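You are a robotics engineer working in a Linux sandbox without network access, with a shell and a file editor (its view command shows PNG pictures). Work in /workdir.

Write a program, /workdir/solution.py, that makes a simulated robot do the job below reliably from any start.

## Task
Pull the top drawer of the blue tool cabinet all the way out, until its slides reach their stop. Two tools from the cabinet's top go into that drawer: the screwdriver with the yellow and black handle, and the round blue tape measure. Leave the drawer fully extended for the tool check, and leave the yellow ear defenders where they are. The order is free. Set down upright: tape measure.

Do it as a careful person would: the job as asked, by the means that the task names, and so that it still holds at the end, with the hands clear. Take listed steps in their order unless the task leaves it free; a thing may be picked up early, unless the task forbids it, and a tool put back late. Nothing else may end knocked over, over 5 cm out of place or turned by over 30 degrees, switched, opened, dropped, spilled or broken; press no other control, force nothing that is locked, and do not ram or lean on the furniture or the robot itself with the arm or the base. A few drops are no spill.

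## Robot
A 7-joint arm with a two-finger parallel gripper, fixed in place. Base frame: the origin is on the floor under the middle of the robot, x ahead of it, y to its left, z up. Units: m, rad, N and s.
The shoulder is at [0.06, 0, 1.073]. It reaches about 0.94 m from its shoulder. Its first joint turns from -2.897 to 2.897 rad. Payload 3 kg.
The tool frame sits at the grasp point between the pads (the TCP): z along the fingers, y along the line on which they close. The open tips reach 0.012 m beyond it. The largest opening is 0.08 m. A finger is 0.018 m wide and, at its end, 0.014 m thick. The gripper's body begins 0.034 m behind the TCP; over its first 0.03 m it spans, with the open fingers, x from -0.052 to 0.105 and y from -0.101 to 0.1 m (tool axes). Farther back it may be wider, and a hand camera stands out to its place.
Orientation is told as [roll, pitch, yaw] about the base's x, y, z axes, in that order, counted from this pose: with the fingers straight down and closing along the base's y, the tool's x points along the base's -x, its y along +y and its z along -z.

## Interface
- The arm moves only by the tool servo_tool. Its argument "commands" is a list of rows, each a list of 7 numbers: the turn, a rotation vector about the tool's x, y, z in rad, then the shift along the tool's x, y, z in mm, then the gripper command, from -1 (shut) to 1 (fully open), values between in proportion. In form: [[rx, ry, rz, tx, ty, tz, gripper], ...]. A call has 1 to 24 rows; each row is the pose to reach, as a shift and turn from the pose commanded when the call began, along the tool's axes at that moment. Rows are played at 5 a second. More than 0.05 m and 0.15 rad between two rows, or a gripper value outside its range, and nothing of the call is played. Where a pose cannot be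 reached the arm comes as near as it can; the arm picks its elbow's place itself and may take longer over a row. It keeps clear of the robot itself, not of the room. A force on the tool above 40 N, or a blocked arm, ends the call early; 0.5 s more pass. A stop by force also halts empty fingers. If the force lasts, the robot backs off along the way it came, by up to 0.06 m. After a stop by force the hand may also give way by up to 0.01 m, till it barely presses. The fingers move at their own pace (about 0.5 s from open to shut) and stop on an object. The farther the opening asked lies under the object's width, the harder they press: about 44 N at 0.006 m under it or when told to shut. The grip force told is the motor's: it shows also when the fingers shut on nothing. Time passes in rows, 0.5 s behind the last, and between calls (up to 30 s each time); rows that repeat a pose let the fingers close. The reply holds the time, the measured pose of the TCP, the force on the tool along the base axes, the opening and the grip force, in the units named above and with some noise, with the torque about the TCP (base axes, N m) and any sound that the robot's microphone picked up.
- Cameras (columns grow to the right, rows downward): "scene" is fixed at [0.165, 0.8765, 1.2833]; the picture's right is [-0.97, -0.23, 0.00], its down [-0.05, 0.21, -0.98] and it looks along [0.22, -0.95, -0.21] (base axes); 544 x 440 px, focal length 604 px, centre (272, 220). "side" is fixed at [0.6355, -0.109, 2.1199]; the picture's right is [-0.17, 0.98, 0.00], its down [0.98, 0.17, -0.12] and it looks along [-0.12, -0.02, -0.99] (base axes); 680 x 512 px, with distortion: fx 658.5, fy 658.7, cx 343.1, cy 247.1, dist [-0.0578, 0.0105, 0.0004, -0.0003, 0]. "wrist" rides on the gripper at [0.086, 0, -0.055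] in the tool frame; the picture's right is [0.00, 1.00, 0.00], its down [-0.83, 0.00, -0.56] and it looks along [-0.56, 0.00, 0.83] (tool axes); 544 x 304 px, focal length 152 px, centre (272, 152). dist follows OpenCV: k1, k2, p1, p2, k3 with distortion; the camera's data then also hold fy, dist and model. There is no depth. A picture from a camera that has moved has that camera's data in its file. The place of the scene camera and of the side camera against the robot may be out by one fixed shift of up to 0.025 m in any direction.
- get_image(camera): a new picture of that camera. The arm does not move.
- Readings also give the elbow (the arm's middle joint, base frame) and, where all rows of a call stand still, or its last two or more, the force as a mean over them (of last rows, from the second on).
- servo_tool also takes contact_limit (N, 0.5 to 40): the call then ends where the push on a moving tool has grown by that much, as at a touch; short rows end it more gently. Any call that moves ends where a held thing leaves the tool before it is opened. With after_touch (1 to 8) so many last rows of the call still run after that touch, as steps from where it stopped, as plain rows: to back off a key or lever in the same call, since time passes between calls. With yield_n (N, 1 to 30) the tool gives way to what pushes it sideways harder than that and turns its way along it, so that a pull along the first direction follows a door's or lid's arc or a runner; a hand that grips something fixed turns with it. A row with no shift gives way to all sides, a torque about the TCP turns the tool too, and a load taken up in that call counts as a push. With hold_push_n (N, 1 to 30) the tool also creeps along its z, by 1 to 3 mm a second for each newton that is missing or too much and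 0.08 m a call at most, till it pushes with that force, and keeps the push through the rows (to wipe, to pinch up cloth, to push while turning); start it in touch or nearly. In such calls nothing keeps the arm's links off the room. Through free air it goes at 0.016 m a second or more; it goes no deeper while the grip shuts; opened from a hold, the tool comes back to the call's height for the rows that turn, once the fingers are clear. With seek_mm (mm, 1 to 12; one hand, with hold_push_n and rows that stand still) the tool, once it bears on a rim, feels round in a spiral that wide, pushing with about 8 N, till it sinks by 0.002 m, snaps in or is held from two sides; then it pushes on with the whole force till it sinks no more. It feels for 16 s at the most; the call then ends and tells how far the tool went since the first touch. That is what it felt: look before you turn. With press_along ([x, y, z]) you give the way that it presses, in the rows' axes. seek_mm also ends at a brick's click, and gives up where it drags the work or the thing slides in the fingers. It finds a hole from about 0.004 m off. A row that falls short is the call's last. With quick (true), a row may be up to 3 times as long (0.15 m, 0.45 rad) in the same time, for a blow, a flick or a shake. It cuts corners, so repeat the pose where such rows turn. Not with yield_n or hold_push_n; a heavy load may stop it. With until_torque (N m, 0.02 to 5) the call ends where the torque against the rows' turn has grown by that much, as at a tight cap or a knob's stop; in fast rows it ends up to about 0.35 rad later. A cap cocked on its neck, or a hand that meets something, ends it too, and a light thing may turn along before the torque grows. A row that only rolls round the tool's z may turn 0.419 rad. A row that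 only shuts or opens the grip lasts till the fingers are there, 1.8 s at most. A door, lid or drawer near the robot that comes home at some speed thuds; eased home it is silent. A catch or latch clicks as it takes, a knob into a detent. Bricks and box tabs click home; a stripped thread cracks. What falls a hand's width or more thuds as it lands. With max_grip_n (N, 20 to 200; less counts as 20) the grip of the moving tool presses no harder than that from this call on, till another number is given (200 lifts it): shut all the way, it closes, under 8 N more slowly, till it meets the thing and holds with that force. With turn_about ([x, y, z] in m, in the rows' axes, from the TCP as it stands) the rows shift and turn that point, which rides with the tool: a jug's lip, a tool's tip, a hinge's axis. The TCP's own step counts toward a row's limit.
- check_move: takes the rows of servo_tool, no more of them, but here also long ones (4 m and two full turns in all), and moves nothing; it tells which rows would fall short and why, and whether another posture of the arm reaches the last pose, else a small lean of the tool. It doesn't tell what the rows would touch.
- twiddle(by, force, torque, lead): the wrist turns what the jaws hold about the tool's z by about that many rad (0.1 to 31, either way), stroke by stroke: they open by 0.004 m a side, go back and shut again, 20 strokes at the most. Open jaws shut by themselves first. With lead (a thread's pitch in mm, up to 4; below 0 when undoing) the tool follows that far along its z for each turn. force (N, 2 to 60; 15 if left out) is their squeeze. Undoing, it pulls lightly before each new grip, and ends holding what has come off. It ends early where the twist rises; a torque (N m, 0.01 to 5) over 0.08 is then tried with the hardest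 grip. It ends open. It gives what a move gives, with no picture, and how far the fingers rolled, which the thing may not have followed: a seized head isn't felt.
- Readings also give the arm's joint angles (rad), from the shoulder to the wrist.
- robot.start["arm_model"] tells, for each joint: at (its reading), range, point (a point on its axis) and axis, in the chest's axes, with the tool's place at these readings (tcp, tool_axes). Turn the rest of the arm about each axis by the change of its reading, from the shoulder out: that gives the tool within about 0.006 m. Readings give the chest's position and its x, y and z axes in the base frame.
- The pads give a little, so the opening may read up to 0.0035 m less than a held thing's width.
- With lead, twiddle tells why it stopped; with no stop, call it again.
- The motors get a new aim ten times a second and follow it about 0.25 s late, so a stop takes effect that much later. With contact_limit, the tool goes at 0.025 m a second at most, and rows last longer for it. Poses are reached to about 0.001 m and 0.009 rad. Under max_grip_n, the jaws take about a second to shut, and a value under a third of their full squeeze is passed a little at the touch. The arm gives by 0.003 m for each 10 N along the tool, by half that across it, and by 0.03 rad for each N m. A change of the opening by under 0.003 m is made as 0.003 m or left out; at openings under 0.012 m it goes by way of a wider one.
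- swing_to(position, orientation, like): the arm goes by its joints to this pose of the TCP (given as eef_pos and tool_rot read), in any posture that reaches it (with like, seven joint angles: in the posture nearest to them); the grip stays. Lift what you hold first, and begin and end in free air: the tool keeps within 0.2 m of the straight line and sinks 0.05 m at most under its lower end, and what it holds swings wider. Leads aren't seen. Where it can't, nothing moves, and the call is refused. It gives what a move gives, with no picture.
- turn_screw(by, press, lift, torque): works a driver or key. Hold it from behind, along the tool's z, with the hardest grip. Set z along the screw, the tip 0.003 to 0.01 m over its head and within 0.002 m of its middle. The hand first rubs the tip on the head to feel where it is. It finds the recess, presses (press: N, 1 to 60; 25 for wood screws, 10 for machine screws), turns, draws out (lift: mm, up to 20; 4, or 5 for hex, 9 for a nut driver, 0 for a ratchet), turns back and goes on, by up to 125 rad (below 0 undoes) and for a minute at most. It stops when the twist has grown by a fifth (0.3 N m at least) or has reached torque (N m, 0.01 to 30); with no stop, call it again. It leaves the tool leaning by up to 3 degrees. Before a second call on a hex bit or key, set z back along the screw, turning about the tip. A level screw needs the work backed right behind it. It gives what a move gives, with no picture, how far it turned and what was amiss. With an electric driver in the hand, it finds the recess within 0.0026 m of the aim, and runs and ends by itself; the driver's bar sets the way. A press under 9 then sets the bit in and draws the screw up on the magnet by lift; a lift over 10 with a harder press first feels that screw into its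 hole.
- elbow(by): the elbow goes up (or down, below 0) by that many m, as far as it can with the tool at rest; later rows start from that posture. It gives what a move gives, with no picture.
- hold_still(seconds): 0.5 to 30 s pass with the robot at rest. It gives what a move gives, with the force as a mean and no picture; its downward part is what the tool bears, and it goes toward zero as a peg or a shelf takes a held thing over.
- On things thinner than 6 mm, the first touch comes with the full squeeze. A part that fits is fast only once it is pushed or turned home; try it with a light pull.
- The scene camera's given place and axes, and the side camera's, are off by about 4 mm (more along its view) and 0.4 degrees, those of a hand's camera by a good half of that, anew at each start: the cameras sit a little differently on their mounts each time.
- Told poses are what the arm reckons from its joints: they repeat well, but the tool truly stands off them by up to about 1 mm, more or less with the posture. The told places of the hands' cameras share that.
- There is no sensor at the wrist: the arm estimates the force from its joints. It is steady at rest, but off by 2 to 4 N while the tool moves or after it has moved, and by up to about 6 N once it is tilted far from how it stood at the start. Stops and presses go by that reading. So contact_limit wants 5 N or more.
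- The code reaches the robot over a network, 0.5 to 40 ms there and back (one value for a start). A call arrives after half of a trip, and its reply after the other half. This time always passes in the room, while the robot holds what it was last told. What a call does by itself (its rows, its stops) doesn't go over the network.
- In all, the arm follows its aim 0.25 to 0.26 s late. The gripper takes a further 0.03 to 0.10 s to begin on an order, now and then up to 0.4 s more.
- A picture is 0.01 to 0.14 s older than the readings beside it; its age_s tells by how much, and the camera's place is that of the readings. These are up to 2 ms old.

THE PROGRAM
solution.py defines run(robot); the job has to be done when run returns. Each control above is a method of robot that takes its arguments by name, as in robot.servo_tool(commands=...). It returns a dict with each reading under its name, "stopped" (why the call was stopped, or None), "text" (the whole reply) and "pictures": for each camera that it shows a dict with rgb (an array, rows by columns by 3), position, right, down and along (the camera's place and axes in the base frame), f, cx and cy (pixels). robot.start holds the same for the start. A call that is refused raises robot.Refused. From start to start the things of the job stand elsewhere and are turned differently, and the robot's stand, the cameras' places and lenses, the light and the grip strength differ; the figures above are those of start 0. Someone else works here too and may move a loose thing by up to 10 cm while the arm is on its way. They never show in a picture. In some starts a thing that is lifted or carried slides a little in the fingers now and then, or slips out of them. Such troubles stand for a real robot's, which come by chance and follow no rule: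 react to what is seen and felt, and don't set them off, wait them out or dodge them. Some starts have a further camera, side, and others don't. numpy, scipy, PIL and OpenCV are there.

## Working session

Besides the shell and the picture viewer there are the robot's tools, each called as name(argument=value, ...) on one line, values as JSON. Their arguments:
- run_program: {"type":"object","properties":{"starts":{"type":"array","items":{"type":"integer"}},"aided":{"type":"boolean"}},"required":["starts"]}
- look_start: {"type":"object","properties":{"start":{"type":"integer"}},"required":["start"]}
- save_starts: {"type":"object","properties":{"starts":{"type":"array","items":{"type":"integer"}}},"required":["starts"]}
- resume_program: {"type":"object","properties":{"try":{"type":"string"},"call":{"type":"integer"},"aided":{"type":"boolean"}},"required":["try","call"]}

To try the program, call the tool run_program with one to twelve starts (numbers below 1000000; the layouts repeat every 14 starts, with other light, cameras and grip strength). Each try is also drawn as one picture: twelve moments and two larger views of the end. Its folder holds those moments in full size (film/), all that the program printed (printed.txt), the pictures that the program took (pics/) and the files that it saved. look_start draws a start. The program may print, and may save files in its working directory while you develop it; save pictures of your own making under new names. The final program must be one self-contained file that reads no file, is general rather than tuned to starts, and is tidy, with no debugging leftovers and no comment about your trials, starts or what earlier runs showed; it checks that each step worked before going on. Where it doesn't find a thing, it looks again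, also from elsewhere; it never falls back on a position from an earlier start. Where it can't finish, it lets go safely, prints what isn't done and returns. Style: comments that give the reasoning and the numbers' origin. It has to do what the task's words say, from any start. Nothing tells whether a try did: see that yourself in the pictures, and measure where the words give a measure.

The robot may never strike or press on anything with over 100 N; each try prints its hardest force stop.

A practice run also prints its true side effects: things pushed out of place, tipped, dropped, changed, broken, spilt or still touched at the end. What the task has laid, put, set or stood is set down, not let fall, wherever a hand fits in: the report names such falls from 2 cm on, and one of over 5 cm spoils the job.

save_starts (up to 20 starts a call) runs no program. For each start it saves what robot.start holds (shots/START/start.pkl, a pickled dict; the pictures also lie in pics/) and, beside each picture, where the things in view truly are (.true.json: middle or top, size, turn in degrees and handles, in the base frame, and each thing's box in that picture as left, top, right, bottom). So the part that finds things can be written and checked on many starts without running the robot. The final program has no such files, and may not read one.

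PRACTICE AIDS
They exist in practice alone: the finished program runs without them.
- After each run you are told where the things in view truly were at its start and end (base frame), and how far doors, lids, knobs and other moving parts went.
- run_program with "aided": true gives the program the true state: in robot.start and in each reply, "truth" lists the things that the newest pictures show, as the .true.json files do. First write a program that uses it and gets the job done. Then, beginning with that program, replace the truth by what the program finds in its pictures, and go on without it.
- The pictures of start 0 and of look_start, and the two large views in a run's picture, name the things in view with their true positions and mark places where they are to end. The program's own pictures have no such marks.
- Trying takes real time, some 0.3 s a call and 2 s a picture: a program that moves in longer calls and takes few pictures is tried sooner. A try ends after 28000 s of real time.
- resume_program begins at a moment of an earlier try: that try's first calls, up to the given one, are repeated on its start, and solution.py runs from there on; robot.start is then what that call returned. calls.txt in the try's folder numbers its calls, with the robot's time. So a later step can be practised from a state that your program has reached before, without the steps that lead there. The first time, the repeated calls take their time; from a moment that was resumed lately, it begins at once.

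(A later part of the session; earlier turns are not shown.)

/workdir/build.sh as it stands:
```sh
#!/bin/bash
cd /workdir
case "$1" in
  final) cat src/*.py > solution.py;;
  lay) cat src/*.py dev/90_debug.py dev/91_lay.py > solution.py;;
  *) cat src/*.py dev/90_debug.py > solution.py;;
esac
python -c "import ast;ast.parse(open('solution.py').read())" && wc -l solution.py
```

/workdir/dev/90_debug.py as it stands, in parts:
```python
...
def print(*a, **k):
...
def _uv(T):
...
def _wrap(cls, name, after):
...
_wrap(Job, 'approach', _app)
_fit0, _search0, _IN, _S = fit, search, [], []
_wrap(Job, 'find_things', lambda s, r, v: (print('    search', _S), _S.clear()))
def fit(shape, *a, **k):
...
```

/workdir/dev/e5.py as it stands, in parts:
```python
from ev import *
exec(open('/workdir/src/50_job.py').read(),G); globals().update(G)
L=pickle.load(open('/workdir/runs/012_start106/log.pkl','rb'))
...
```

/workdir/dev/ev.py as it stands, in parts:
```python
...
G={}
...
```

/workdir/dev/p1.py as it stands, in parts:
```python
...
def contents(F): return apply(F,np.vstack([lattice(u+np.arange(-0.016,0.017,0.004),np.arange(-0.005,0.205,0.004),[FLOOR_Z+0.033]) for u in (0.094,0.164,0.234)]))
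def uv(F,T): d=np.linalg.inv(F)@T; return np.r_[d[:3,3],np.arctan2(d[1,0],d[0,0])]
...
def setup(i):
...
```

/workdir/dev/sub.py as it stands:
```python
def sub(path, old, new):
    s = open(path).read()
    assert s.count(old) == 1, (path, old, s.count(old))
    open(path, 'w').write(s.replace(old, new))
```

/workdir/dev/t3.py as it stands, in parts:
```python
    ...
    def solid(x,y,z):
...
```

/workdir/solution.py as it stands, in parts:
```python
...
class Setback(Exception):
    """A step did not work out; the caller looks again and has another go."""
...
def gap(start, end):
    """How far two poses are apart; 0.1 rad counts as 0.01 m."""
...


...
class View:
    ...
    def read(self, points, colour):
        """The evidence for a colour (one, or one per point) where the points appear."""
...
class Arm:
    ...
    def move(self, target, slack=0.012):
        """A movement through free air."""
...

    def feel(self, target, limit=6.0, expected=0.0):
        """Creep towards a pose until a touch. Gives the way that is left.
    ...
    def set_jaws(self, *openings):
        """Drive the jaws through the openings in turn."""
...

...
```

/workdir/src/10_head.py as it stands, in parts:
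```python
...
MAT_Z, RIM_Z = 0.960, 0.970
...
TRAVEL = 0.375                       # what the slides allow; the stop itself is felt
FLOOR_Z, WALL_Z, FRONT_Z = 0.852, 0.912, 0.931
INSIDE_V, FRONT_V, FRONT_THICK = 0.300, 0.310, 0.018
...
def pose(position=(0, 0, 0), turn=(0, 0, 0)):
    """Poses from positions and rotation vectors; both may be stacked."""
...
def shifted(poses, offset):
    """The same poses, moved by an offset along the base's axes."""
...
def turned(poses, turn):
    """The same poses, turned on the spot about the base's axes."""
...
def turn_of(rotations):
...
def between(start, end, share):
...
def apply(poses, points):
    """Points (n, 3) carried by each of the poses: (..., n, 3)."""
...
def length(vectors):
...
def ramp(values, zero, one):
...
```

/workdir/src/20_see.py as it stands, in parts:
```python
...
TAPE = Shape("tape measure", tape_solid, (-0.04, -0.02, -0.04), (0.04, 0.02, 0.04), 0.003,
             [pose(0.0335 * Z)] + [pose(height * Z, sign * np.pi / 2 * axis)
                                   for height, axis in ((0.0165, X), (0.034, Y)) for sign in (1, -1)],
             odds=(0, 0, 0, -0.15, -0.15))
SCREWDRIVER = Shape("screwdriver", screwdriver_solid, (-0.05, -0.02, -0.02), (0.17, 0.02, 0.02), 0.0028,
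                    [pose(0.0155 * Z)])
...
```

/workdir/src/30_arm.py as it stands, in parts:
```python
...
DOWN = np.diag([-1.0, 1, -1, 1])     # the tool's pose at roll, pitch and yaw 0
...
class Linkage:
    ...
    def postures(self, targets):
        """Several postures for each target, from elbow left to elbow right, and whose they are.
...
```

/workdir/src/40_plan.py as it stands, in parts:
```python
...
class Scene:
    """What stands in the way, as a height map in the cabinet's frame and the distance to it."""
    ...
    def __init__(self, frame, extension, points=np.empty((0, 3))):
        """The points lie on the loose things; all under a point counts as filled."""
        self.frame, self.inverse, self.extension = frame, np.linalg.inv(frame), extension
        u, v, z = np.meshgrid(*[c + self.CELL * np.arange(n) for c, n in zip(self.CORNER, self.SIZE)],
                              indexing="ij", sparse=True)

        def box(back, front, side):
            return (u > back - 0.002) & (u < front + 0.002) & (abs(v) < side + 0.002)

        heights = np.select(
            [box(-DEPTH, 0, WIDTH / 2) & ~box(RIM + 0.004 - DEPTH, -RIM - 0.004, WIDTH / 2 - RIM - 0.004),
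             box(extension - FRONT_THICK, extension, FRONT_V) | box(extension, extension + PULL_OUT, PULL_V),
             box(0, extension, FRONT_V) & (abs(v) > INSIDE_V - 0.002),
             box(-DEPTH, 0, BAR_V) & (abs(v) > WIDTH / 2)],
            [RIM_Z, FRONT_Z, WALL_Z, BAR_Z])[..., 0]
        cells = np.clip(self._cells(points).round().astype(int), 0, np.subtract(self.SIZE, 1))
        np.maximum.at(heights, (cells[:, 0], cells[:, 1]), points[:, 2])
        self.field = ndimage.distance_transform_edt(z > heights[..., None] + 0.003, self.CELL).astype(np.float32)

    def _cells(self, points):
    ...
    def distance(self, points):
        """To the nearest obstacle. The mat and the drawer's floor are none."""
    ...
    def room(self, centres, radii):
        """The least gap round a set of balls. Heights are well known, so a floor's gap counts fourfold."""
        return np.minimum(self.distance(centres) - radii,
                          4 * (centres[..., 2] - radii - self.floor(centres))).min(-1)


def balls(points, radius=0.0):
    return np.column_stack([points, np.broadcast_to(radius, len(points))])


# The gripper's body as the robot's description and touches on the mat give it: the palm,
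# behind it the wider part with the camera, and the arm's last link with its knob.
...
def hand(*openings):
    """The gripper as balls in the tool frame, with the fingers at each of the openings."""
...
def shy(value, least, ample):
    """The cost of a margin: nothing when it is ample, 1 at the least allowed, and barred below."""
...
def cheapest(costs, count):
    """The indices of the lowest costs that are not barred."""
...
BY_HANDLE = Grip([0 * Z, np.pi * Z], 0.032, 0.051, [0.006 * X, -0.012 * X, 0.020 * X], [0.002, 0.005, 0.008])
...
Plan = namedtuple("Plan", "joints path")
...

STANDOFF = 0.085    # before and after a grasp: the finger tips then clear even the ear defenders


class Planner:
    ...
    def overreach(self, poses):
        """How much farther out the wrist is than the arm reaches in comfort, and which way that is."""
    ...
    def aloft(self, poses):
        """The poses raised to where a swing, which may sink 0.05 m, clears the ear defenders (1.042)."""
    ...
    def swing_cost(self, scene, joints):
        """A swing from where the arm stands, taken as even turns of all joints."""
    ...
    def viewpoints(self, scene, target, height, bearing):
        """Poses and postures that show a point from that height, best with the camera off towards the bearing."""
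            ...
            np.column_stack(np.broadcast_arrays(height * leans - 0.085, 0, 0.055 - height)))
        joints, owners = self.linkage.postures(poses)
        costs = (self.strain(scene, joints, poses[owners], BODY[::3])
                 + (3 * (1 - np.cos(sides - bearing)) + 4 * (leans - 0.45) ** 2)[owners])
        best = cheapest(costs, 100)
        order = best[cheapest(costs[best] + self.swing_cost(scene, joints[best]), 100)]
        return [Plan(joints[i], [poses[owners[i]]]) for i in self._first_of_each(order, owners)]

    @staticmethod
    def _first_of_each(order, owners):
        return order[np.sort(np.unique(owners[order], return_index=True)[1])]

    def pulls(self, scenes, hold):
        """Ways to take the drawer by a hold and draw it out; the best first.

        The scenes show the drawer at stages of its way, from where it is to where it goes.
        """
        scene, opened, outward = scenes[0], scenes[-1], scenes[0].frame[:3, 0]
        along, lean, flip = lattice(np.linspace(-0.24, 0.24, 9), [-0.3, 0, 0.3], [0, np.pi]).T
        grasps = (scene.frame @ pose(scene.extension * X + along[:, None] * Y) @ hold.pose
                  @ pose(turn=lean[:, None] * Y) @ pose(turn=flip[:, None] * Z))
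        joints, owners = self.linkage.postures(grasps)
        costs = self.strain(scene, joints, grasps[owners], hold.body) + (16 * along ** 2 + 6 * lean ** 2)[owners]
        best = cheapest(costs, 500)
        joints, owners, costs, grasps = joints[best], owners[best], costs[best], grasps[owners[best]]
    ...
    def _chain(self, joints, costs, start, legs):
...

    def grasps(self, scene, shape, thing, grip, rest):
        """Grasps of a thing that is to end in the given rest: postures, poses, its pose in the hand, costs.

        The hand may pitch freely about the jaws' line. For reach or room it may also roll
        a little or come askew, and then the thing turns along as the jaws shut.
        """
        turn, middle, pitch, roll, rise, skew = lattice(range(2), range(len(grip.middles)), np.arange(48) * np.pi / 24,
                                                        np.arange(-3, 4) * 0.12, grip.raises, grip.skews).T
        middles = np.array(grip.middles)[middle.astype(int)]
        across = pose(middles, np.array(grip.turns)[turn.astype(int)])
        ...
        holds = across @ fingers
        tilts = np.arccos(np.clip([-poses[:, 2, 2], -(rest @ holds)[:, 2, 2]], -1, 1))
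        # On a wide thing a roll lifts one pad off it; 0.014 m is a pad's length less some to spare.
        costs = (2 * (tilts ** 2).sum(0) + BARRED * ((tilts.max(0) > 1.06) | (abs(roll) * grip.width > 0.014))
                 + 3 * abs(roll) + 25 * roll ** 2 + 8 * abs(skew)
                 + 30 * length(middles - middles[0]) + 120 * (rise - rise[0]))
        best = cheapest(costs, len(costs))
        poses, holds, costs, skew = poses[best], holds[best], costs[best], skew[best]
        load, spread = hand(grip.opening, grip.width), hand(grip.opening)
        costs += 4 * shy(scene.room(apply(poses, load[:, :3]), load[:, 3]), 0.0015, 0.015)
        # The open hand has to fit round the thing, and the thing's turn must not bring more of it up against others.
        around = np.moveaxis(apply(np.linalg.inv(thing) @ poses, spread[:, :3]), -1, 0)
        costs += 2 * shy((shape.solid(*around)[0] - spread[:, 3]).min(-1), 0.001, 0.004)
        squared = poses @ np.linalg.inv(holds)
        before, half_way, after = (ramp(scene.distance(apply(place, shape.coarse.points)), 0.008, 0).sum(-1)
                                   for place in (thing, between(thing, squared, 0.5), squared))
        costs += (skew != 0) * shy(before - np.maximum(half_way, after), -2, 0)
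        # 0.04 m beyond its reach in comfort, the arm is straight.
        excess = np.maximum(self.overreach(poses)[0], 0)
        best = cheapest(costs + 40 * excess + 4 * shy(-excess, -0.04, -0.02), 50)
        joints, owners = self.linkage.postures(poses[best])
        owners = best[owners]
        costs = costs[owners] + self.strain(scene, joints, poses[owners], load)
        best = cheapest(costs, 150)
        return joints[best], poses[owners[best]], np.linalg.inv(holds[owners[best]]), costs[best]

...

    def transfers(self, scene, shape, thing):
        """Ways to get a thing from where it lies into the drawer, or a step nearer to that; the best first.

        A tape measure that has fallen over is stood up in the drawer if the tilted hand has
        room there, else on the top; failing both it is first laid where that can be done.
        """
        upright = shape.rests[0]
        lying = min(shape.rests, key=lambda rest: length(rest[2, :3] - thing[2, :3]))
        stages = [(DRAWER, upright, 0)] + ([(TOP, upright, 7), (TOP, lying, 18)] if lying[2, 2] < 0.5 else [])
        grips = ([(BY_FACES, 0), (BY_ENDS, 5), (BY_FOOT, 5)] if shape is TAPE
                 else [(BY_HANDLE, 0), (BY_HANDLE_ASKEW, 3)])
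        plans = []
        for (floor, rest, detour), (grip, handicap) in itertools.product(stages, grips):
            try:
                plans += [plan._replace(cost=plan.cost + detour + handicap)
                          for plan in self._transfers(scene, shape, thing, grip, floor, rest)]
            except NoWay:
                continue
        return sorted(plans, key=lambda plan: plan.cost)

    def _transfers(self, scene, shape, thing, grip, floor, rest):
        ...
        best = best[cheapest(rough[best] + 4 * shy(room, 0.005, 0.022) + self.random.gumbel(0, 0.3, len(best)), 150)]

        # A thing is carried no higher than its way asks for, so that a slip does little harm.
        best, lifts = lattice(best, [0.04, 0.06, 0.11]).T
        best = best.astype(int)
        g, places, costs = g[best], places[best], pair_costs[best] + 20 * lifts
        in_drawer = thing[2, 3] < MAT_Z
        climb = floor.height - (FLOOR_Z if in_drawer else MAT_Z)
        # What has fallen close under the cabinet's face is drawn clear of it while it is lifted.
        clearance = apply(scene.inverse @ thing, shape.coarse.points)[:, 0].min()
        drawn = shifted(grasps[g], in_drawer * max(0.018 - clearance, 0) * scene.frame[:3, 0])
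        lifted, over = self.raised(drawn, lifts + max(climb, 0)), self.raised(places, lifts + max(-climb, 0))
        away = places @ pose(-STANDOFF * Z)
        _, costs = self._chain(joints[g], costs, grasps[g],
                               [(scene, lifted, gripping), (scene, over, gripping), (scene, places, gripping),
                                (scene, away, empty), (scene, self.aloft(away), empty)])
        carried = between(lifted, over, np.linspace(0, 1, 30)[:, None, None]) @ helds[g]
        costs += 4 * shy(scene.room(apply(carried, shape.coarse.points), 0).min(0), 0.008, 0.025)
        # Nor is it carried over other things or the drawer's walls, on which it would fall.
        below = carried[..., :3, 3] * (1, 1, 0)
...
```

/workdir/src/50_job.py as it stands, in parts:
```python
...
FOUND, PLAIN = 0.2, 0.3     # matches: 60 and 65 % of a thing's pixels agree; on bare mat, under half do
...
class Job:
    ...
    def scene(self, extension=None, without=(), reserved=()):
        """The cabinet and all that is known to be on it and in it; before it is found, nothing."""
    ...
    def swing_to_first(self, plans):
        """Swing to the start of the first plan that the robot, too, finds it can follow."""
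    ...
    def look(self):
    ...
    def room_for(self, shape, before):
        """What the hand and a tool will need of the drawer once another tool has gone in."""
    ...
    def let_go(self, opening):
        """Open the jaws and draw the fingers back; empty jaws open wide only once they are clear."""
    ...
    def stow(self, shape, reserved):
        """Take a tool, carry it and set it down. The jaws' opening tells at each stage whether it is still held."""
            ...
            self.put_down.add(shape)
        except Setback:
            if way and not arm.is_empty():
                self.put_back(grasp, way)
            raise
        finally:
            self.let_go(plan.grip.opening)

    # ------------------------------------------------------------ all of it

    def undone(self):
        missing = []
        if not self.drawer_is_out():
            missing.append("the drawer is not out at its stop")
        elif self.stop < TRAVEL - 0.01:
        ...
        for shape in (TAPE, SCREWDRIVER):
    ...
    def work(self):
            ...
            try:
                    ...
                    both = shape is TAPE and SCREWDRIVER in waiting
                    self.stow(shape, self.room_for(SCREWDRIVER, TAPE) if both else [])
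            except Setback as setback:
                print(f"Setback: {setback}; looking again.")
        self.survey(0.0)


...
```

```bash
cd /workdir && rm -rf dev/src_v5 && cp -r src dev/src_v5 && cat > /tmp/e.py <<'EOF'
import sys; sys.path.insert(0, 'dev')
from sub import sub
sub('src/40_plan.py', """STANDOFF = 0.085    # before and after a grasp: the finger tips then clear even the ear defenders
""", """STANDOFF = 0.085    # before and after a grasp: the finger tips then clear even the ear defenders
NARROW = 0.006      # the jaws' opening for a push: side by side, but not pressing on each other
""")
sub('src/40_plan.py', """    def transfers(self, scene, shape, thing):
""", '''    def pushes(self, scene, shape, thing):
        """Ways to push a thing into the open with the finger tips, square to its flank; the best first."""
        floor, load, count = FLOOR_Z if thing[2, 3] < MAT_Z else MAT_Z, hand(NARROW), 400
        points, normals = apply(thing, shape.fine.points), shape.fine.normals @ thing[:3, :3].T
        spots = self.random.choice(np.flatnonzero((abs(normals[:, 2]) < 0.4) & (points[:, 2] < floor + 0.02)), count)
        # The TCP goes 0.02 m above the floor, which the finger tips then clear by 4 mm however they lean.
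        points, headings = points[spots] * (1, 1, 0) + (floor + 0.02) * Z, -normals[spots] * (1, 1, 0)
        headings /= length(headings)[:, None]
        ways = self.random.uniform(0.03, 0.07, (count, 1)) * headings
        # Pushed off its middle, a thing that bears on the floor about 0.04 m round partly slides and partly turns.
        levers = np.cross(points - thing[:3, 3], headings) * Z
        shares = 1 / (0.04 ** 2 + length(levers)[:, None] ** 2)
        moved = shifted(turned(thing, shares * levers * length(ways)[:, None]), shares * 0.04 ** 2 * ways)
        before, after = (np.minimum(scene.distance(apply(place, shape.coarse.points)), 0.08).mean(-1)
                         for place in (thing, moved))
        costs = 6 * shy(after - before, 0.002, 0.05) + scene.crowding(shape, thing, moved)

        # Each push is tried with the hand turned, leaning and set back in many ways.
        p = self.random.choice(cheapest(costs, count), 16000)
        sides, leans, backs = self.random.uniform((0, -0.9, 0.012), (12, 0.9, 0.035), (len(p), 3)).T[..., None]
        starts = (pose(points[p] - backs * headings[p], np.floor(sides) * np.pi / 6 * Z + turn_of(scene.frame[:3, :3]))
                  @ DOWN @ pose(turn=leans * Y))
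        costs = costs[p] + 2 * leans[:, 0] ** 2 + self.tightness(scene, shape, thing, starts, load, load)
        best = cheapest(costs, 50)
        joints, owners = self.linkage.postures(starts[best])
        owners = best[owners]
        starts, ends = starts[owners], shifted(starts[owners], (ways[p] + backs * headings[p])[owners])
        above, away = starts @ pose(-STANDOFF * Z), ends @ pose(-STANDOFF * Z)
        hovers = self.aloft(above)
        first, costs = self._chain(joints, costs[owners], starts, [(scene, above, load), (scene, hovers, load)])
        costs = self._chain(joints, costs, starts, [(scene, end, load) for end in (ends, away, self.aloft(away))])[1]
        paths = np.stack([hovers, above, starts, ends], 1)
        self.last_moved = moved[p[owners]][self._first_of_each(cheapest(costs + self.swing_cost(scene, first), len(costs)), owners)]
        return [Plan(first[i], paths[i])
                for i in self._first_of_each(cheapest(costs + self.swing_cost(scene, first), len(costs)), owners)]

    def transfers(self, scene, shape, thing):
''')
sub('src/40_plan.py', """        load, spread = hand(grip.opening, grip.width), hand(grip.opening)
        costs += 4 * shy(scene.room(apply(poses, load[:, :3]), load[:, 3]), 0.0015, 0.015)
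        # The open hand has to fit round the thing, and the thing's turn must not bring more of it up against others.
        around = np.moveaxis(apply(np.linalg.inv(thing) @ poses, spread[:, :3]), -1, 0)
        costs += 2 * shy((shape.solid(*around)[0] - spread[:, 3]).min(-1), 0.001, 0.004)
        squared = poses @ np.linalg.inv(holds)
        before, half_way, after = (ramp(scene.distance(apply(place, shape.coarse.points)), 0.008, 0).sum(-1)
                                   for place in (thing, between(thing, squared, 0.5), squared))
        costs += (skew != 0) * shy(before - np.maximum(half_way, after), -2, 0)
        # 0.04 m beyond its reach in comfort, the arm is straight.
        excess = np.maximum(self.overreach(poses)[0], 0)
        best = cheapest(costs + 40 * excess + 4 * shy(-excess, -0.04, -0.02), 50)
""", """        load = hand(grip.opening, grip.width)
        costs += self.tightness(scene, shape, thing, poses, load, hand(grip.opening))
        costs += (skew != 0) * scene.crowding(shape, thing, poses @ np.linalg.inv(holds))
        # 0.04 m beyond its reach in comfort, the arm is straight.
        excess = np.maximum(self.overreach(poses)[0], 0)
        best = cheapest(costs + 40 * excess + 4 * shy(-excess, -0.04, -0.02), 50)
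""")
sub('src/40_plan.py', """    def grasps(self, scene, shape, thing, grip, rest):
""", '''    @staticmethod
    def tightness(scene, shape, thing, poses, swept, arriving):
        """The cost of poses at a thing: all that the hand sweeps needs room, and it must arrive clear of the thing."""
        around = np.moveaxis(apply(np.linalg.inv(thing) @ poses, arriving[:, :3]), -1, 0)
        return (4 * shy(scene.room(apply(poses, swept[:, :3]), swept[:, 3]), 0.0015, 0.015)
                + 2 * shy((shape.solid(*around)[0] - arriving[:, 3]).min(-1), 0.001, 0.004))

    def grasps(self, scene, shape, thing, grip, rest):
''')
sub('src/40_plan.py', """                          4 * (centres[..., 2] - radii - self.floor(centres))).min(-1)
""", '''                          4 * (centres[..., 2] - radii - self.floor(centres))).min(-1)

    def crowding(self, shape, start, ends):
        """The cost of sliding a thing over its floor: no more of it may come up against others than before."""
        before, half_way, after = (ramp(self.distance(apply(place, shape.coarse.points)), 0.008, 0).sum(-1)
                                   for place in (start, between(start, ends, 0.5), ends))
        return shy(before - np.maximum(half_way, after), -2, 0)
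''')
EOF
python /tmp/e.py && cd dev && cat > c5.py <<'EOF'
from p1 import *
# map of pushes
i=int(sys.argv[1]); v=float(sys.argv[2])
s,F,P,arm,L,pl=setup(i); sh=SCREWDRIVER
P[TAPE]=F@pose((0.28,-0.23,FLOOR_Z+0.0335))
S=Scene(F,TRAVEL,np.vstack([apply(p,x.fine.points) for x,p in P.items() if x is not sh]+[contents(F)]))
c=apply(F,np.array([[-0.23,0,MAT_Z]]))[0]; b=np.arctan2(*(L.shoulder-c)[1::-1]); arm.joints=pl.viewpoints(S,c,0.33,b+0.6)[0][0]
for a in eval(sys.argv[3]):
    for u in eval(sys.argv[4]):
        T=F@pose((u,v,FLOOR_Z),np.radians(a)*Z)@sh.rests[0]
        if apply(S.inverse@T,sh.coarse.points)[:,0].min()<-0.045: continue
        t=time.time()
        try:
            pp=pl.pushes(S,sh,T); p=pp[0].path
            print(a,u,len(pp),'start',uv(F,p[2]),'end',uv(F,p[3])[:2],'dir',(S.inverse@p[2])[:3,2],'at',(np.linalg.inv(T)@p[2])[:2,3]*1000,'->',uv(F,pl.last_moved[0])[[0,1,3]]*(1,1,57.3),'%.0fs'%(time.time()-t),flush=True)
        except NoWay as e:
            import traceback; print(a,u,'NONE',traceback.extract_tb(e.__traceback__)[1].lineno,flush=True)
EOF
time python c5.py 12 -0.1 "(-105,-90,-75,-60,-45,45,60,75,90,105)" "(0.02,0.035,0.05,0.07)"
```

```text
-105 0.02 NONE 998
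-105 0.035 NONE 989
-105 0.05 5 start [ 0.04 -0.18  0.87  0.  ] end [ 0.05 -0.13] dir [-0.31  0.   -0.95] at [75.13 10.75] -> [  0.06  -0.07 -94.63] 1s
-105 0.07 29 start [ 0.03 -0.13  0.87  0.  ] end [ 0.11 -0.15] dir [-0.44  0.   -0.9 ] at [ 34.19 -30.18] -> [  0.1   -0.11 -61.38] 1s
-90 0.02 NONE 989
-90 0.035 8 start [ 0.04 -0.18  0.87  0.  ] end [ 0.04 -0.12] dir [-0.39  0.   -0.92] at [80.51  6.15] -> [  0.04  -0.06 -81.02] 1s
-90 0.05 16 start [ 0.06 -0.18  0.87  0.  ] end [ 0.06 -0.12] dir [-0.23  0.   -0.97] at [79.57  9.5 ] -> [  0.05  -0.06 -76.27] 1s
-90 0.07 30 start [ 0.04 -0.15  0.87  0.  ] end [ 0.1  -0.14] dir [-0.36  0.   -0.93] at [ 50.1  -28.22] -> [  0.09  -0.1  -57.92] 1s
-75 0.02 4 start [ 0.02 -0.18  0.87  0.  ] end [ 0.08 -0.17] dir [-0.54  0.   -0.84] at [ 81.66 -17.79] -> [  0.03  -0.1  -48.1 ] 1s
-75 0.035 2 start [ 0.02 -0.16  0.87  0.  ] end [ 0.07 -0.14] dir [-0.51  0.   -0.86] at [ 56.53 -30.05] -> [  0.05  -0.09 -47.73] 1s
-75 0.05 18 start [ 0.03 -0.15  0.87  0.  ] end [ 0.08 -0.13] dir [-0.5   0.   -0.87] at [ 48.63 -30.26] -> [  0.06  -0.09 -50.72] 1s
-75 0.07 23 start [ 0.05 -0.17  0.87  0.  ] end [ 0.1  -0.14] dir [-0.28  0.   -0.96] at [ 60.01 -34.22] -> [  0.08  -0.1  -54.21] 1s
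-60 0.02 9 start [ 0.04 -0.17  0.87  0.  ] end [ 0.1  -0.14] dir [-0.39  0.   -0.92] at [ 73.77 -21.3 ] -> [  0.03  -0.09 -26.93] 1s
-60 0.035 9 start [ 0.04 -0.17  0.87  0.  ] end [ 0.08 -0.13] dir [-0.43  0.   -0.9 ] at [ 57.42 -32.75] -> [  0.04  -0.09 -38.69] 1s
-60 0.05 23 start [ 0.04 -0.17  0.87  0.  ] end [ 0.1  -0.12] dir [-0.3   0.   -0.95] at [ 56.34 -40.28] -> [  0.06  -0.09 -30.67] 1s
-60 0.07 37 start [ 0.06 -0.14  0.87  0.  ] end [ 0.12 -0.11] dir [-0.15  0.   -0.99] at [ 31.65 -32.67] -> [  0.1   -0.08 -21.57] 1s
-45 0.02 28 start [ 0.06 -0.16  0.87  0.  ] end [ 0.1  -0.12] dir [-0.27  0.   -0.96] at [ 69.82 -19.72] -> [  0.03  -0.09 -14.93] 1s
-45 0.035 29 start [ 0.05 -0.16  0.87  0.  ] end [ 0.08 -0.11] dir [-0.3   0.   -0.95] at [ 53.91 -35.53] -> [  0.04  -0.09 -18.92] 1s
-45 0.05 35 start [ 0.06 -0.17  0.87  0.  ] end [ 0.11 -0.1 ] dir [-0.14  0.   -0.99] at [ 56.48 -41.18] -> [ 0.06 -0.08 -8.23] 1s
-45 0.07 44 start [ 0.07 -0.16  0.87  0.  ] end [ 0.13 -0.11] dir [-0.07  0.   -1.  ] at [ 42.43 -36.79] -> [  0.08  -0.09 -14.35] 1s
45 0.02 7 start [ 0.06 -0.02  0.87  0.  ] end [ 0.11 -0.07] dir [-0.17  0.   -0.99] at [83.5  31.73] -> [ 0.03 -0.11 22.42] 1s
45 0.035 9 start [ 0.07 -0.03  0.87  0.  ] end [ 0.13 -0.09] dir [-0.1  0.  -1. ] at [71.66 23.69] -> [ 0.05 -0.11  6.04] 1s
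45 0.05 36 start [ 0.05 -0.05  0.87  0.  ] end [ 0.11 -0.1 ] dir [-0.16  0.   -0.99] at [37.98 32.21] -> [ 0.07 -0.12 10.02] 1s
45 0.07 46 start [ 0.07 -0.05  0.87  0.  ] end [ 0.12 -0.13] dir [-0.18  0.   -0.98] at [30.86 36.27] -> [ 0.1  -0.14  2.66] 1s
60 0.02 4 start [ 0.04 -0.    0.87  0.  ] end [ 0.12 -0.05] dir [-0.29  0.   -0.96] at [93.5  28.92] -> [ 0.03 -0.11 23.89] 1s
60 0.035 2 start [ 0.05 -0.01  0.87  0.  ] end [ 0.11 -0.04] dir [-0.2   0.   -0.98] at [85.6  30.85] -> [ 0.04 -0.1  38.98] 1s
60 0.05 23 start [ 0.05 -0.03  0.87  0.  ] end [ 0.11 -0.08] dir [-0.19  0.   -0.98] at [58.29 30.47] -> [ 0.07 -0.11 21.94] 1s
60 0.07 50 start [ 0.06 -0.05  0.87  0.  ] end [ 0.14 -0.09] dir [-0.17  0.   -0.99] at [36.45 31.67] -> [ 0.1  -0.11 13.59] 1s
75 0.02 NONE 989
75 0.035 NONE 998
75 0.05 3 start [ 0.05 -0.02  0.87  0.  ] end [ 0.12 -0.04] dir [-0.17  0.   -0.99] at [79.56 19.66] -> [ 0.06 -0.1  42.51] 1s
75 0.07 38 start [ 0.05 -0.05  0.87  0.  ] end [ 0.14 -0.07] dir [-0.19  0.   -0.98] at [40.46 31.09] -> [ 0.1  -0.11 27.26] 1s
90 0.02 NONE 989
90 0.035 NONE 989
90 0.05 14 start [ 0.05 -0.02  0.87  0.  ] end [ 0.05 -0.1 ] dir [-0.21  0.   -0.98] at [80.05  0.22] -> [ 0.05 -0.16 90.49] 1s
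90 0.07 40 start [ 0.04 -0.13  0.87  0.  ] end [ 0.1  -0.13] dir [-0.39  0.   -0.92] at [-28.18  29.  ] -> [  0.1  -0.1 119.1] 1s
105 0.02 NONE 998
105 0.035 1 start [ 0.02 -0.17  0.87  0.  ] end [ 0.06 -0.11] dir [-0.49  0.   -0.87] at [-64.68  29.18] -> [  0.05  -0.08 132.6 ] 1s
105 0.05 8 start [ 0.04 -0.01  0.87  0.  ] end [ 0.05 -0.09] dir [-0.27  0.   -0.96] at [ 86.32 -15.58] -> [  0.05  -0.15 103.43] 1s
105 0.07 41 start [ 0.05 -0.02  0.87  0.  ] end [ 0.07 -0.1 ] dir [-0.19  0.   -0.98] at [86.19 -4.  ] -> [ 0.09 -0.16 96.54] 1s
real	0m39.042s
user	0m33.601s
sys	0m4.713s
```

```bash
cd /workdir && cat > /tmp/e.py <<'EOF'
import sys; sys.path.insert(0, 'dev')
from sub import sub
sub('src/40_plan.py', """        sides, leans, backs = self.random.uniform((0, -0.9, 0.012), (12, 0.9, 0.035), (len(p), 3)).T[..., None]
        starts = (pose(points[p] - backs * headings[p], np.floor(sides) * np.pi / 6 * Z + turn_of(scene.frame[:3, :3]))
""", """        sides, leans, backs = self.random.uniform((0, -0.9, 0.011), (4, 0.9, 0.030), (len(p), 3)).T[..., None]
        starts = (pose(points[p] - backs * headings[p], np.floor(sides) * np.pi / 2 * Z + turn_of(scene.frame[:3, :3]))
""")
sub('src/40_plan.py', """        floor, load, count = FLOOR_Z if thing[2, 3] < MAT_Z else MAT_Z, hand(NARROW), 400
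""", """        floor, count = FLOOR_Z if thing[2, 3] < MAT_Z else MAT_Z, 400
        # A thin shaft would pass between the fingers' corners, so the tips are filled in.
        load = np.vstack([hand(NARROW), balls([-0.01 * Y, 0 * Y, 0.01 * Y], 0.007)])
""")
EOF
python /tmp/e.py && cd dev && time python c5.py 12 -0.1 "(-120,-105,-90,-75,-60,60,75,90,105,120)" "(0.02,0.03,0.04,0.05,0.06)"; python c5.py 12 -0.18 "(60,75,90,105)" "(0.02,0.03,0.04,0.05,0.06)"
```

```text
-120 0.05 23 start [ 0.05 -0.03  0.87  0.  ] end [ 0.08 -0.11] dir [-0.19  0.   -0.98] at [-59.71 -31.2 ] -> [   0.06   -0.14 -155.49] 1s
-120 0.06 50 start [ 0.07 -0.04  0.87  0.  ] end [ 0.09 -0.12] dir [-0.13  0.   -0.99] at [-57.2  -26.79] -> [   0.08   -0.15 -163.38] 1s
-105 0.02 NONE 1000
-105 0.03 NONE 991
-105 0.04 NONE 991
-105 0.05 1 start [ 0.02 -0.11  0.87  0.  ] end [ 0.09 -0.12] dir [-0.53  0.   -0.85] at [ 17.87 -27.82] -> [  0.1   -0.11 -78.71] 1s
-105 0.06 15 start [ 0.03 -0.12  0.87  0.  ] end [ 0.07 -0.12] dir [-0.53  0.   -0.85] at [ 25.43 -28.47] -> [  0.09  -0.1  -87.72] 1s
-90 0.02 NONE 991
-90 0.03 8 start [ 0.04 -0.18  0.87  0.  ] end [ 0.04 -0.11] dir [-0.39  0.   -0.92] at [76.32 10.78] -> [  0.03  -0.06 -76.05] 1s
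-90 0.04 9 start [ 0.05 -0.18  0.87  0.  ] end [ 0.05 -0.09] dir [-0.27  0.   -0.96] at [84.5  10.96] -> [  0.04  -0.04 -69.39] 1s
-90 0.05 35 start [ 0.03 -0.19  0.87  0.  ] end [ 0.1  -0.19] dir [-0.44  0.   -0.9 ] at [ 85.61 -15.03] -> [  0.06  -0.1  -60.82] 1s
-90 0.06 29 start [ 0.03 -0.15  0.87  0.  ] end [ 0.1  -0.14] dir [-0.46  0.   -0.89] at [ 49.85 -26.67] -> [  0.08  -0.1  -52.08] 1s
-75 0.02 6 start [ 0.02 -0.18  0.87  0.  ] end [ 0.08 -0.16] dir [-0.53  0.   -0.85] at [ 77.71 -16.96] -> [  0.03  -0.1  -47.53] 1s
-75 0.03 1 start [ 0.03 -0.18  0.87  0.  ] end [ 0.05 -0.12] dir [-0.47  0.   -0.88] at [ 77.49 -25.02] -> [  0.04  -0.07 -48.05] 1s
-75 0.04 28 start [ 0.05 -0.19  0.87  0.  ] end [ 0.11 -0.17] dir [-0.41  0.   -0.91] at [ 85.61 -15.22] -> [  0.05  -0.1  -48.92] 1s
-75 0.05 38 start [ 0.05 -0.18  0.87  0.  ] end [ 0.12 -0.16] dir [-0.2   0.   -0.98] at [ 77.71 -16.2 ] -> [  0.06  -0.1  -43.98] 1s
-75 0.06 31 start [ 0.05 -0.16  0.87  0.  ] end [ 0.1  -0.14] dir [-0.32  0.   -0.95] at [ 56.38 -29.07] -> [  0.07  -0.09 -47.87] 1s
-60 0.02 40 start [ 0.04 -0.18  0.87  0.  ] end [ 0.09 -0.15] dir [-0.41  0.   -0.91] at [ 77.71 -17.88] -> [  0.03  -0.1  -40.51] 1s
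-60 0.03 23 start [ 0.03 -0.17  0.87  0.  ] end [ 0.08 -0.13] dir [-0.47  0.   -0.88] at [ 59.27 -33.63] -> [  0.04  -0.09 -34.9 ] 1s
-60 0.04 39 start [ 0.04 -0.17  0.87  0.  ] end [ 0.09 -0.13] dir [-0.4   0.   -0.92] at [ 57.65 -34.37] -> [  0.05  -0.09 -32.4 ] 1s
-60 0.05 34 start [ 0.05 -0.17  0.87  0.  ] end [ 0.11 -0.11] dir [-0.29  0.   -0.96] at [ 55.73 -33.61] -> [  0.07  -0.09 -19.76] 1s
-60 0.06 45 start [ 0.06 -0.16  0.87  0.  ] end [ 0.12 -0.11] dir [-0.17  0.   -0.98] at [ 51.38 -33.82] -> [  0.08  -0.08 -16.79] 1s
60 0.02 7 start [ 0.05 -0.01  0.87  0.  ] end [ 0.11 -0.04] dir [-0.22  0.   -0.97] at [93.5  20.76] -> [ 0.03 -0.1  32.68] 1s
60 0.03 15 start [ 0.05 -0.01  0.87  0.  ] end [ 0.12 -0.05] dir [-0.21  0.   -0.98] at [87.45 27.1 ] -> [ 0.04 -0.11 27.81] 1s
60 0.04 11 start [ 0.04 -0.03  0.87  0.  ] end [ 0.1  -0.08] dir [-0.27  0.   -0.96] at [58.68 32.94] -> [ 0.06 -0.11 21.87] 1s
60 0.05 50 start [ 0.05 -0.04  0.87  0.  ] end [ 0.11 -0.09] dir [-0.23  0.   -0.97] at [52.32 30.64] -> [ 0.07 -0.12 16.28] 1s
60 0.06 50 start [ 0.05 -0.05  0.87  0.  ] end [ 0.13 -0.09] dir [-0.21  0.   -0.98] at [38.3  33.07] -> [ 0.09 -0.11 10.58] 1s
75 0.02 NONE 991
75 0.03 2 start [ 0.02 -0.17  0.87  3.14] end [ 0.03 -0.11] dir [-0.78  0.   -0.63] at [-71.47  -7.17] -> [ 0.04 -0.07 84.3 ] 1s
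75 0.04 NONE 1000
75 0.05 3 start [ 0.05 -0.02  0.87  0.  ] end [ 0.13 -0.04] dir [-0.22  0.   -0.97] at [75.61 24.14] -> [ 0.06 -0.1  34.6 ] 1s
75 0.06 18 start [ 0.05 -0.04  0.87  0.  ] end [ 0.1  -0.07] dir [-0.22  0.   -0.97] at [51.85 27.62] -> [ 0.08 -0.11 46.37] 1s
90 0.02 NONE 1000
90 0.03 NONE 991
90 0.04 NONE 991
90 0.05 36 start [ 0.02 -0.12  0.87  0.  ] end [ 0.08 -0.12] dir [-0.53  0.   -0.85] at [-22.13  29.15] -> [  0.08  -0.1  115.78] 1s
90 0.06 33 start [ 0.03 -0.12  0.87  0.  ] end [ 0.08 -0.12] dir [-0.5   0.   -0.87] at [-24.23  30.25] -> [  0.09  -0.1  111.98] 1s
105 0.02 NONE 1000
105 0.03 NONE 991
105 0.04 4 start [ 0.02 -0.15  0.87  0.  ] end [ 0.09 -0.14] dir [-0.54  0.   -0.84] at [-47.53  34.01] -> [  0.06  -0.1  135.28] 1s
105 0.05 NONE 1000
105 0.06 6 start [ 0.03 -0.12  0.87  0.  ] end [ 0.08 -0.11] dir [-0.44  0.   -0.9 ] at [-14.11  33.06] -> [  0.09  -0.09 119.94] 1s
120 0.05 24 start [ 0.06 -0.17  0.87  0.  ] end [ 0.08 -0.11] dir [-0.16  0.   -0.99] at [-60.66  26.78] -> [  0.06  -0.07 146.14] 1s
120 0.06 18 start [ 0.05 -0.15  0.87  0.  ] end [ 0.09 -0.11] dir [-0.3   0.   -0.95] at [-38.3   35.16] -> [  0.08  -0.08 147.22] 1s
60 0.02 49 start [ 0.07 -0.05  0.87  0.  ] end [ 0.14 -0.09] dir [-0.12  0.   -0.99] at [135.2   17.41] -> [ 0.02 -0.18 34.54] 1s
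60 0.03 23 start [ 0.03 -0.11  0.87  0.  ] end [ 0.09 -0.16] dir [-0.47  0.   -0.88] at [58.62 32.54] -> [ 0.05 -0.19 19.67] 1s
60 0.04 40 start [ 0.04 -0.12  0.87  0.  ] end [ 0.1  -0.17] dir [-0.4   0.   -0.92] at [50.9  33.73] -> [ 0.06 -0.2  14.38] 1s
60 0.05 39 start [ 0.05 -0.12  0.87  0.  ] end [ 0.09 -0.15] dir [-0.31  0.   -0.95] at [51.43 33.89] -> [ 0.06 -0.19 35.18] 1s
60 0.06 41 start [ 0.05 -0.13  0.87  0.  ] end [ 0.11 -0.16] dir [-0.22  0.   -0.98] at [40.37 32.19] -> [ 0.08 -0.19 29.4 ] 1s
75 0.02 NONE 991
75 0.03 2 start [ 0.05 -0.03  0.87  0.  ] end [ 0.09 -0.04] dir [-0.17  0.   -0.99] at [149.15  15.75] -> [ 0.03 -0.18 64.25] 1s
75 0.04 45 start [ 0.05 -0.07  0.87  0.  ] end [ 0.12 -0.09] dir [-0.15  0.   -0.99] at [113.24  14.94] -> [ 0.05 -0.18 48.25] 1s
75 0.05 36 start [ 0.06 -0.08  0.87  0.  ] end [ 0.13 -0.1 ] dir [-0.15  0.   -0.99] at [93.5  18.72] -> [ 0.06 -0.18 44.37] 1s
75 0.06 30 start [ 0.04 -0.13  0.87  0.  ] end [ 0.1  -0.15] dir [-0.38  0.   -0.93] at [38.46 31.01] -> [ 0.08 -0.18 43.95] 1s
90 0.02 NONE 991
90 0.03 NONE 991
90 0.04 NONE 991
90 0.05 39 start [ 0.02 -0.16  0.87  0.  ] end [ 0.08 -0.17] dir [-0.53  0.   -0.85] at [22.92 29.49] -> [ 0.09 -0.19 66.33] 1s
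90 0.06 34 start [ 0.03 -0.15  0.87  0.  ] end [ 0.09 -0.16] dir [-0.46  0.   -0.89] at [33.36 28.37] -> [ 0.09 -0.19 62.21] 1s
105 0.02 NONE 1000
105 0.03 NONE 991
105 0.04 NONE 991
105 0.05 2 start [ 0.02 -0.17  0.87  0.  ] end [ 0.08 -0.16] dir [-0.54  0.   -0.84] at [15.25 28.24] -> [ 0.09 -0.17 86.98] 1s
105 0.06 40 start [ 0.03 -0.18  0.87  0.  ] end [ 0.08 -0.18] dir [-0.53  0.   -0.85] at [ 3.33 31.63] -> [  0.1   -0.17 104.87] 1s
real	0m42.506s
user	0m35.854s
sys	0m5.829s
```

```bash
cd /workdir && cat > /tmp/e.py <<'EOF'
import sys; sys.path.insert(0, 'dev')
from sub import sub
sub('src/40_plan.py', """        self.field = ndimage.distance_transform_edt(z > heights[..., None] + 0.003, self.CELL).astype(np.float32)
""", """        # The open drawer goes on for a little under the cabinet's top.
        free = (z > heights[..., None] + 0.003) | box(-0.030, 0, INSIDE_V - 0.004) & (z < WALL_Z)
        self.field = ndimage.distance_transform_edt(free, self.CELL).astype(np.float32)
""")
sub('src/40_plan.py', """        # What has fallen close under the cabinet's face is drawn clear of it while it is lifted.
        clearance = apply(scene.inverse @ thing, shape.coarse.points)[:, 0].min()
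        drawn = shifted(grasps[g], in_drawer * max(0.018 - clearance, 0) * scene.frame[:3, 0])
""", """        # What has fallen close under the cabinet's face is drawn clear of it in the first 0.04 m of its lift.
        clearance = apply(scene.inverse @ grasps[g] @ helds[g], shape.coarse.points)[..., 0].min(-1)
        outward = in_drawer * np.maximum(0.018 - clearance, 0) * lifts / 0.04
        drawn = shifted(grasps[g], outward[:, None] * scene.frame[:3, 0])
""")
EOF
python /tmp/e.py && cd dev && (python c5.py 12 -0.1 "(-105,-90,-75)" "(0.02,0.03,0.04,0.05)"; python c5.py 12 -0.18 "(75,90,105)" "(0.02,0.03,0.04,0.05)") & (cd /workdir/dev; sleep 2; python c4.py 12 -0.1 > o_c4.txt 2>&1); wait; cat /workdir/dev/o_c4.txt
```

```text
-105 0.02 NONE 1002
-105 0.03 NONE 1002
-105 0.04 NONE 993
-105 0.05 5 start [ 0.04 -0.04  0.87  0.  ] end [ 0.08 -0.1 ] dir [-0.25  0.   -0.97] at [-59.17 -24.43] -> [   0.07   -0.13 -144.32] 1s
-90 0.02 NONE 1002
-90 0.03 NONE 1002
-90 0.04 NONE 1002
-90 0.05 26 start [ 0.02 -0.15  0.87  0.  ] end [ 0.08 -0.14] dir [-0.52  0.   -0.85] at [ 48.36 -26.77] -> [  0.07  -0.1  -62.19] 1s
-75 0.02 2 start [ 0.03 -0.18  0.87  0.  ] end [ 0.08 -0.16] dir [-0.51  0.   -0.86] at [ 77.71 -14.64] -> [  0.03  -0.1  -48.66] 1s
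-75 0.03 8 start [ 0.03 -0.18  0.87  0.  ] end [ 0.09 -0.16] dir [-0.37  0.   -0.93] at [ 77.71 -17.15] -> [  0.04  -0.1  -46.7 ] 1s
-75 0.04 41 start [ 0.05 -0.19  0.87  0.  ] end [ 0.11 -0.17] dir [-0.25  0.   -0.97] at [ 85.61 -17.68] -> [  0.05  -0.1  -45.82] 1s
-75 0.05 34 start [ 0.06 -0.18  0.87  0.  ] end [ 0.12 -0.17] dir [-0.26  0.   -0.97] at [ 81.66 -16.41] -> [  0.06  -0.1  -45.94] 1s
75 0.02 NONE 1002
75 0.03 22 start [ 0.05 -0.04  0.87  0.  ] end [ 0.12 -0.05] dir [-0.17  0.   -0.99] at [145.2   17.46] -> [ 0.03 -0.18 52.79] 1s
75 0.04 45 start [ 0.05 -0.06  0.87  0.  ] end [ 0.12 -0.08] dir [-0.2   0.   -0.98] at [117.19  16.98] -> [ 0.04 -0.18 53.43] 1s
75 0.05 41 start [ 0.06 -0.07  0.87  0.  ] end [ 0.13 -0.09] dir [-0.17  0.   -0.98] at [109.29  16.21] -> [ 0.06 -0.18 48.15] 1s
90 0.02 NONE 1002
90 0.03 NONE 1002
90 0.04 NONE 993
90 0.05 39 start [ 0.02 -0.13  0.87  0.  ] end [ 0.07 -0.14] dir [-0.56  0.   -0.83] at [48.42 26.74] -> [ 0.07 -0.18 63.82] 1s
105 0.02 NONE 1002
105 0.03 NONE 1002
105 0.04 NONE 993
105 0.05 4 start [ 0.02 -0.17  0.87  0.  ] end [ 0.07 -0.16] dir [-0.54  0.   -0.84] at [19.11 27.45] -> [ 0.08 -0.17 86.77] 1s
Traceback (most recent call last):
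  File "/workdir/dev/c4.py", line 12, in <module>
    try: r=pl.grasps(S,sh,T,g,sh.rests[0]); print(len(r[0]),r[3][:3])
           ~~~~~~~~~^^^^^^^^^^^^^^^^^^^^^^
  File "<string>", line 945, in grasps
NoWay: the arm has no way to get there
robot [[0.49 0.29 1.07]]
2042 [ 0.04 -0.1   0.87  0.79]
90 [8.57 8.58 8.68]
 -150   -  -  -  -  -  -  -  -  -
 -135   -  -  -  -  -  -  h  h  h
 -120   -  -  -  a  a  a  a  h  h
 -105   X  X  X  X  X  X  a  h  h
  -90   X  X  X  X  X  X  X  h  h
  -75   X  X  X  X  X  a  a  h  h
  -60   X  X  a  a  a  a  h  h  h
  -45   a  a  a  a  h  h  h  h  h
  -30   a  a  h  h  h  h  h  h  h
  -15   h  h  h  h  h  h  h  h  h
    0   h  h  h  h  h  h  h  h  h
   15   a  h  h  h  h  h  h  h  h
   30   a  a  a  h  h  h  h  h  h
   45   a  a  a  a  a  h  h  h  h
   60   X  X  X  X  a  a  a  h  h
   75   X  X  X  X  X  X  X  X  h
   90   X  X  X  X  X  X  a  h  h
  105   X  X  X  X  a  a  a  h  h
  120   -  -  -  a  a  a  h  h  h
  135   -  -  -  -  -  -  h  h  h
  150   -  -  -  -  -  -  -  -  -
```

```bash
cd /workdir/dev && cat ../src/[1234]*.py | sed -n '993p;1002p'; cat > c6.py <<'EOF'
from p1 import *
s,F,P,arm,L,pl=setup(12); sh=SCREWDRIVER
S=Scene(F,TRAVEL,contents(F))
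load = np.vstack([hand(NARROW), balls([-0.01 * Y, 0 * Y, 0.01 * Y], 0.007)])
for side in (0,np.pi):
  for u in (0.005,0.01,0.015,0.02,0.025,0.03):
    out=[]
    for lean in np.arange(0.3,1.2,0.1):
        T=F@pose((u,-0.1,FLOOR_Z+0.02),side*Z)@DOWN@pose(turn=(lean if side==0 else -lean)*Y)
        c=apply(T,load[:,:3]); d=S.distance(c)-load[:,3]; f=4*(c[:,2]-load[:,3]-S.floor(c))
        out.append('%4.0f/%4.0f'%(1000*d.min(),250*f.min()))
    print(round(side),u,(S.inverse@T)[:3,2],' '.join(out))
EOF
python c6.py
```

```text
        best = cheapest(costs, 50)
        self.last_moved = moved[p[owners]][self._first_of_each(cheapest(costs + self.swing_cost(scene, first), len(costs)), owners)]
0 0.005 [-0.89  0.   -0.45]  -12/ -97   -5/ -96   -8/ -99  -15/ -98  -15/ -98  -13/ -97   -7/ -96   -1/-102    0/-102
0 0.01 [-0.89  0.   -0.45]   -7/ -97   -5/ -96  -12/ -95  -16/ -93  -15/ -92  -11/ -90   -5/ -89   -5/ -95   -5/ -94
0 0.015 [-0.89  0.   -0.45]   -5/ -47   -9/ -25  -16/ -23  -17/ -11  -14/  -9   -7/ -90   -5/ -89   -5/ -87   -5/ -86
0 0.02 [-0.89  0.   -0.45]   -5/ -27  -14/ -25  -19/ -14  -17/ -11  -12/   2   -5/   5   -5/   5   -5/   4   -5/  -3
0 0.025 [-0.89  0.   -0.45]  -10/ -27  -18/ -18  -19/ -14  -16/  -1   -9/   2   -4/   5   -4/   5   -5/   4   -5/  -3
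0 0.03 [-0.89  0.   -0.45]  -15/ -22  -22/ -18  -19/ -14  -14/  -1   -5/   5   -3/   5   -3/   5   -3/   4   -2/  -3
3 0.005 [-0.89  0.   -0.45]  -12/ -97   -5/ -96   -5/ -99   -5/ -98   -5/ -98   -5/ -97   -5/ -96   -1/-102    0/-102
3 0.01 [-0.89  0.   -0.45]   -7/ -97   -5/ -96   -5/ -95   -5/ -93   -5/ -92   -5/ -90   -5/ -89   -5/ -95   -5/ -94
3 0.015 [-0.89  0.   -0.45]   -5/ -47   -5/ -25   -5/ -23   -2/   3   -5/  -9   -5/ -90   -5/ -89   -5/ -87   -5/ -86
3 0.02 [-0.89  0.   -0.45]   -3/ -27   -5/ -25   -3/   5   -4/   3   -5/  -9   -5/ -20   -5/ -31   -5/ -41   -5/ -51
3 0.025 [-0.89  0.   -0.45]   -5/ -27   -3/   5   -1/   5   -3/   3   -4/  -9   -4/ -20   -4/ -31   -5/ -41   -5/ -51
3 0.03 [-0.89  0.   -0.45]   -5/   5   -1/   5   -2/   5   -2/   3   -3/  -9   -3/ -20   -4/ -31   -3/ -41   -2/ -51
```

```bash
cd /workdir/dev && sed -i 's/S=Scene(F,TRAVEL,contents(F))/S=Scene(F,TRAVEL)/' c6.py && python c6.py | tail -6
```

```text
3 0.005 [-0.89  0.   -0.45]  -12/ -97   -5/ -96   -5/ -99   -5/ -98   -2/ -98    5/ -97   12/ -96   18/-102   22/-102
3 0.01 [-0.89  0.   -0.45]   -7/ -97   -5/ -96   -5/ -95   -4/ -93    3/ -92   10/ -90   17/ -89   23/ -95   27/ -94
3 0.015 [-0.89  0.   -0.45]   -5/ -47   -5/ -25   -5/ -23    1/   3    8/  -9   15/ -90   22/ -89   28/ -87   32/ -86
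3 0.02 [-0.89  0.   -0.45]   -3/ -27   -5/ -25   -1/   5    6/   3   13/  -9   20/ -20   27/ -31   33/ -41   37/ -51
3 0.025 [-0.89  0.   -0.45]   -5/ -27   -3/   5    4/   5   11/   3   18/  -9   25/ -20   32/ -31   38/ -41   41/ -51
3 0.03 [-0.89  0.   -0.45]   -5/   5    2/   5    9/   5   16/   3   23/  -9   30/ -20   37/ -31   43/ -41   42/ -51
```

```bash
cd /workdir && cat > /tmp/e.py <<'EOF'
import sys,re; sys.path.insert(0, 'dev')
from sub import sub
s=open('src/40_plan.py').read()
s=re.sub(r"        self.last_moved = .*\n","",s); open('src/40_plan.py','w').write(s)
sub('src/50_job.py', """    # ------------------------------------------------------------ all of it
""", '''    def push_clear(self, shape):
        """Push a tool that no grasp has room for into the open. The next look tells how far it came."""
        arm, scene = self.arm, self.scene(without=[shape])
        _, above, start, end = self.swing_to_first(self.planner.pushes(scene, shape, self.things[shape])).path
        arm.move(above)
        found = fit(shape, self.things[shape], [self.look()])
        if found.match < FOUND or gap(found.pose, self.things[shape]) > 0.015:
            raise Setback(f"the {shape.name} is no longer where it was")
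        try:
            arm.set_jaws(NARROW)
            if arm.feel(start) > 0.008:
                raise Setback(f"the fingers met something behind the {shape.name}")
            arm.feel(end)
        finally:
            self.let_go(NARROW)

    # ------------------------------------------------------------ all of it
''')
sub('src/50_job.py', """                    self.stow(shape, self.room_for(SCREWDRIVER, TAPE) if both else [])
""", """                    try:
                        self.stow(shape, self.room_for(SCREWDRIVER, TAPE) if both else [])
                    except NoWay:
                        self.push_clear(shape)
""")
s=open('dev/90_debug.py').read()
if 'pushes' not in s:
    s=s.replace("_fit0, _search0,", "_wrap(Planner, 'pushes', lambda s, r, sc, sh, T: print('  push', sh.name, _uv(T), len(r), 'start', _uv(r[0].path[2]), 'end', _uv(r[0].path[3]), 'at', (np.linalg.inv(T) @ r[0].path[2])[:3, 3] * 1000, 'dir', (sc.inverse @ r[0].path[2])[:3, 2]))\n_fit0, _search0,")
    open('dev/90_debug.py','w').write(s)
EOF
python /tmp/e.py && ./build.sh && cat >> solution.py <<'EOF'

# dev: no askew grip, so that the push is used
BY_HANDLE_ASKEW = BY_HANDLE
EOF
```

```text
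1478 solution.py
```

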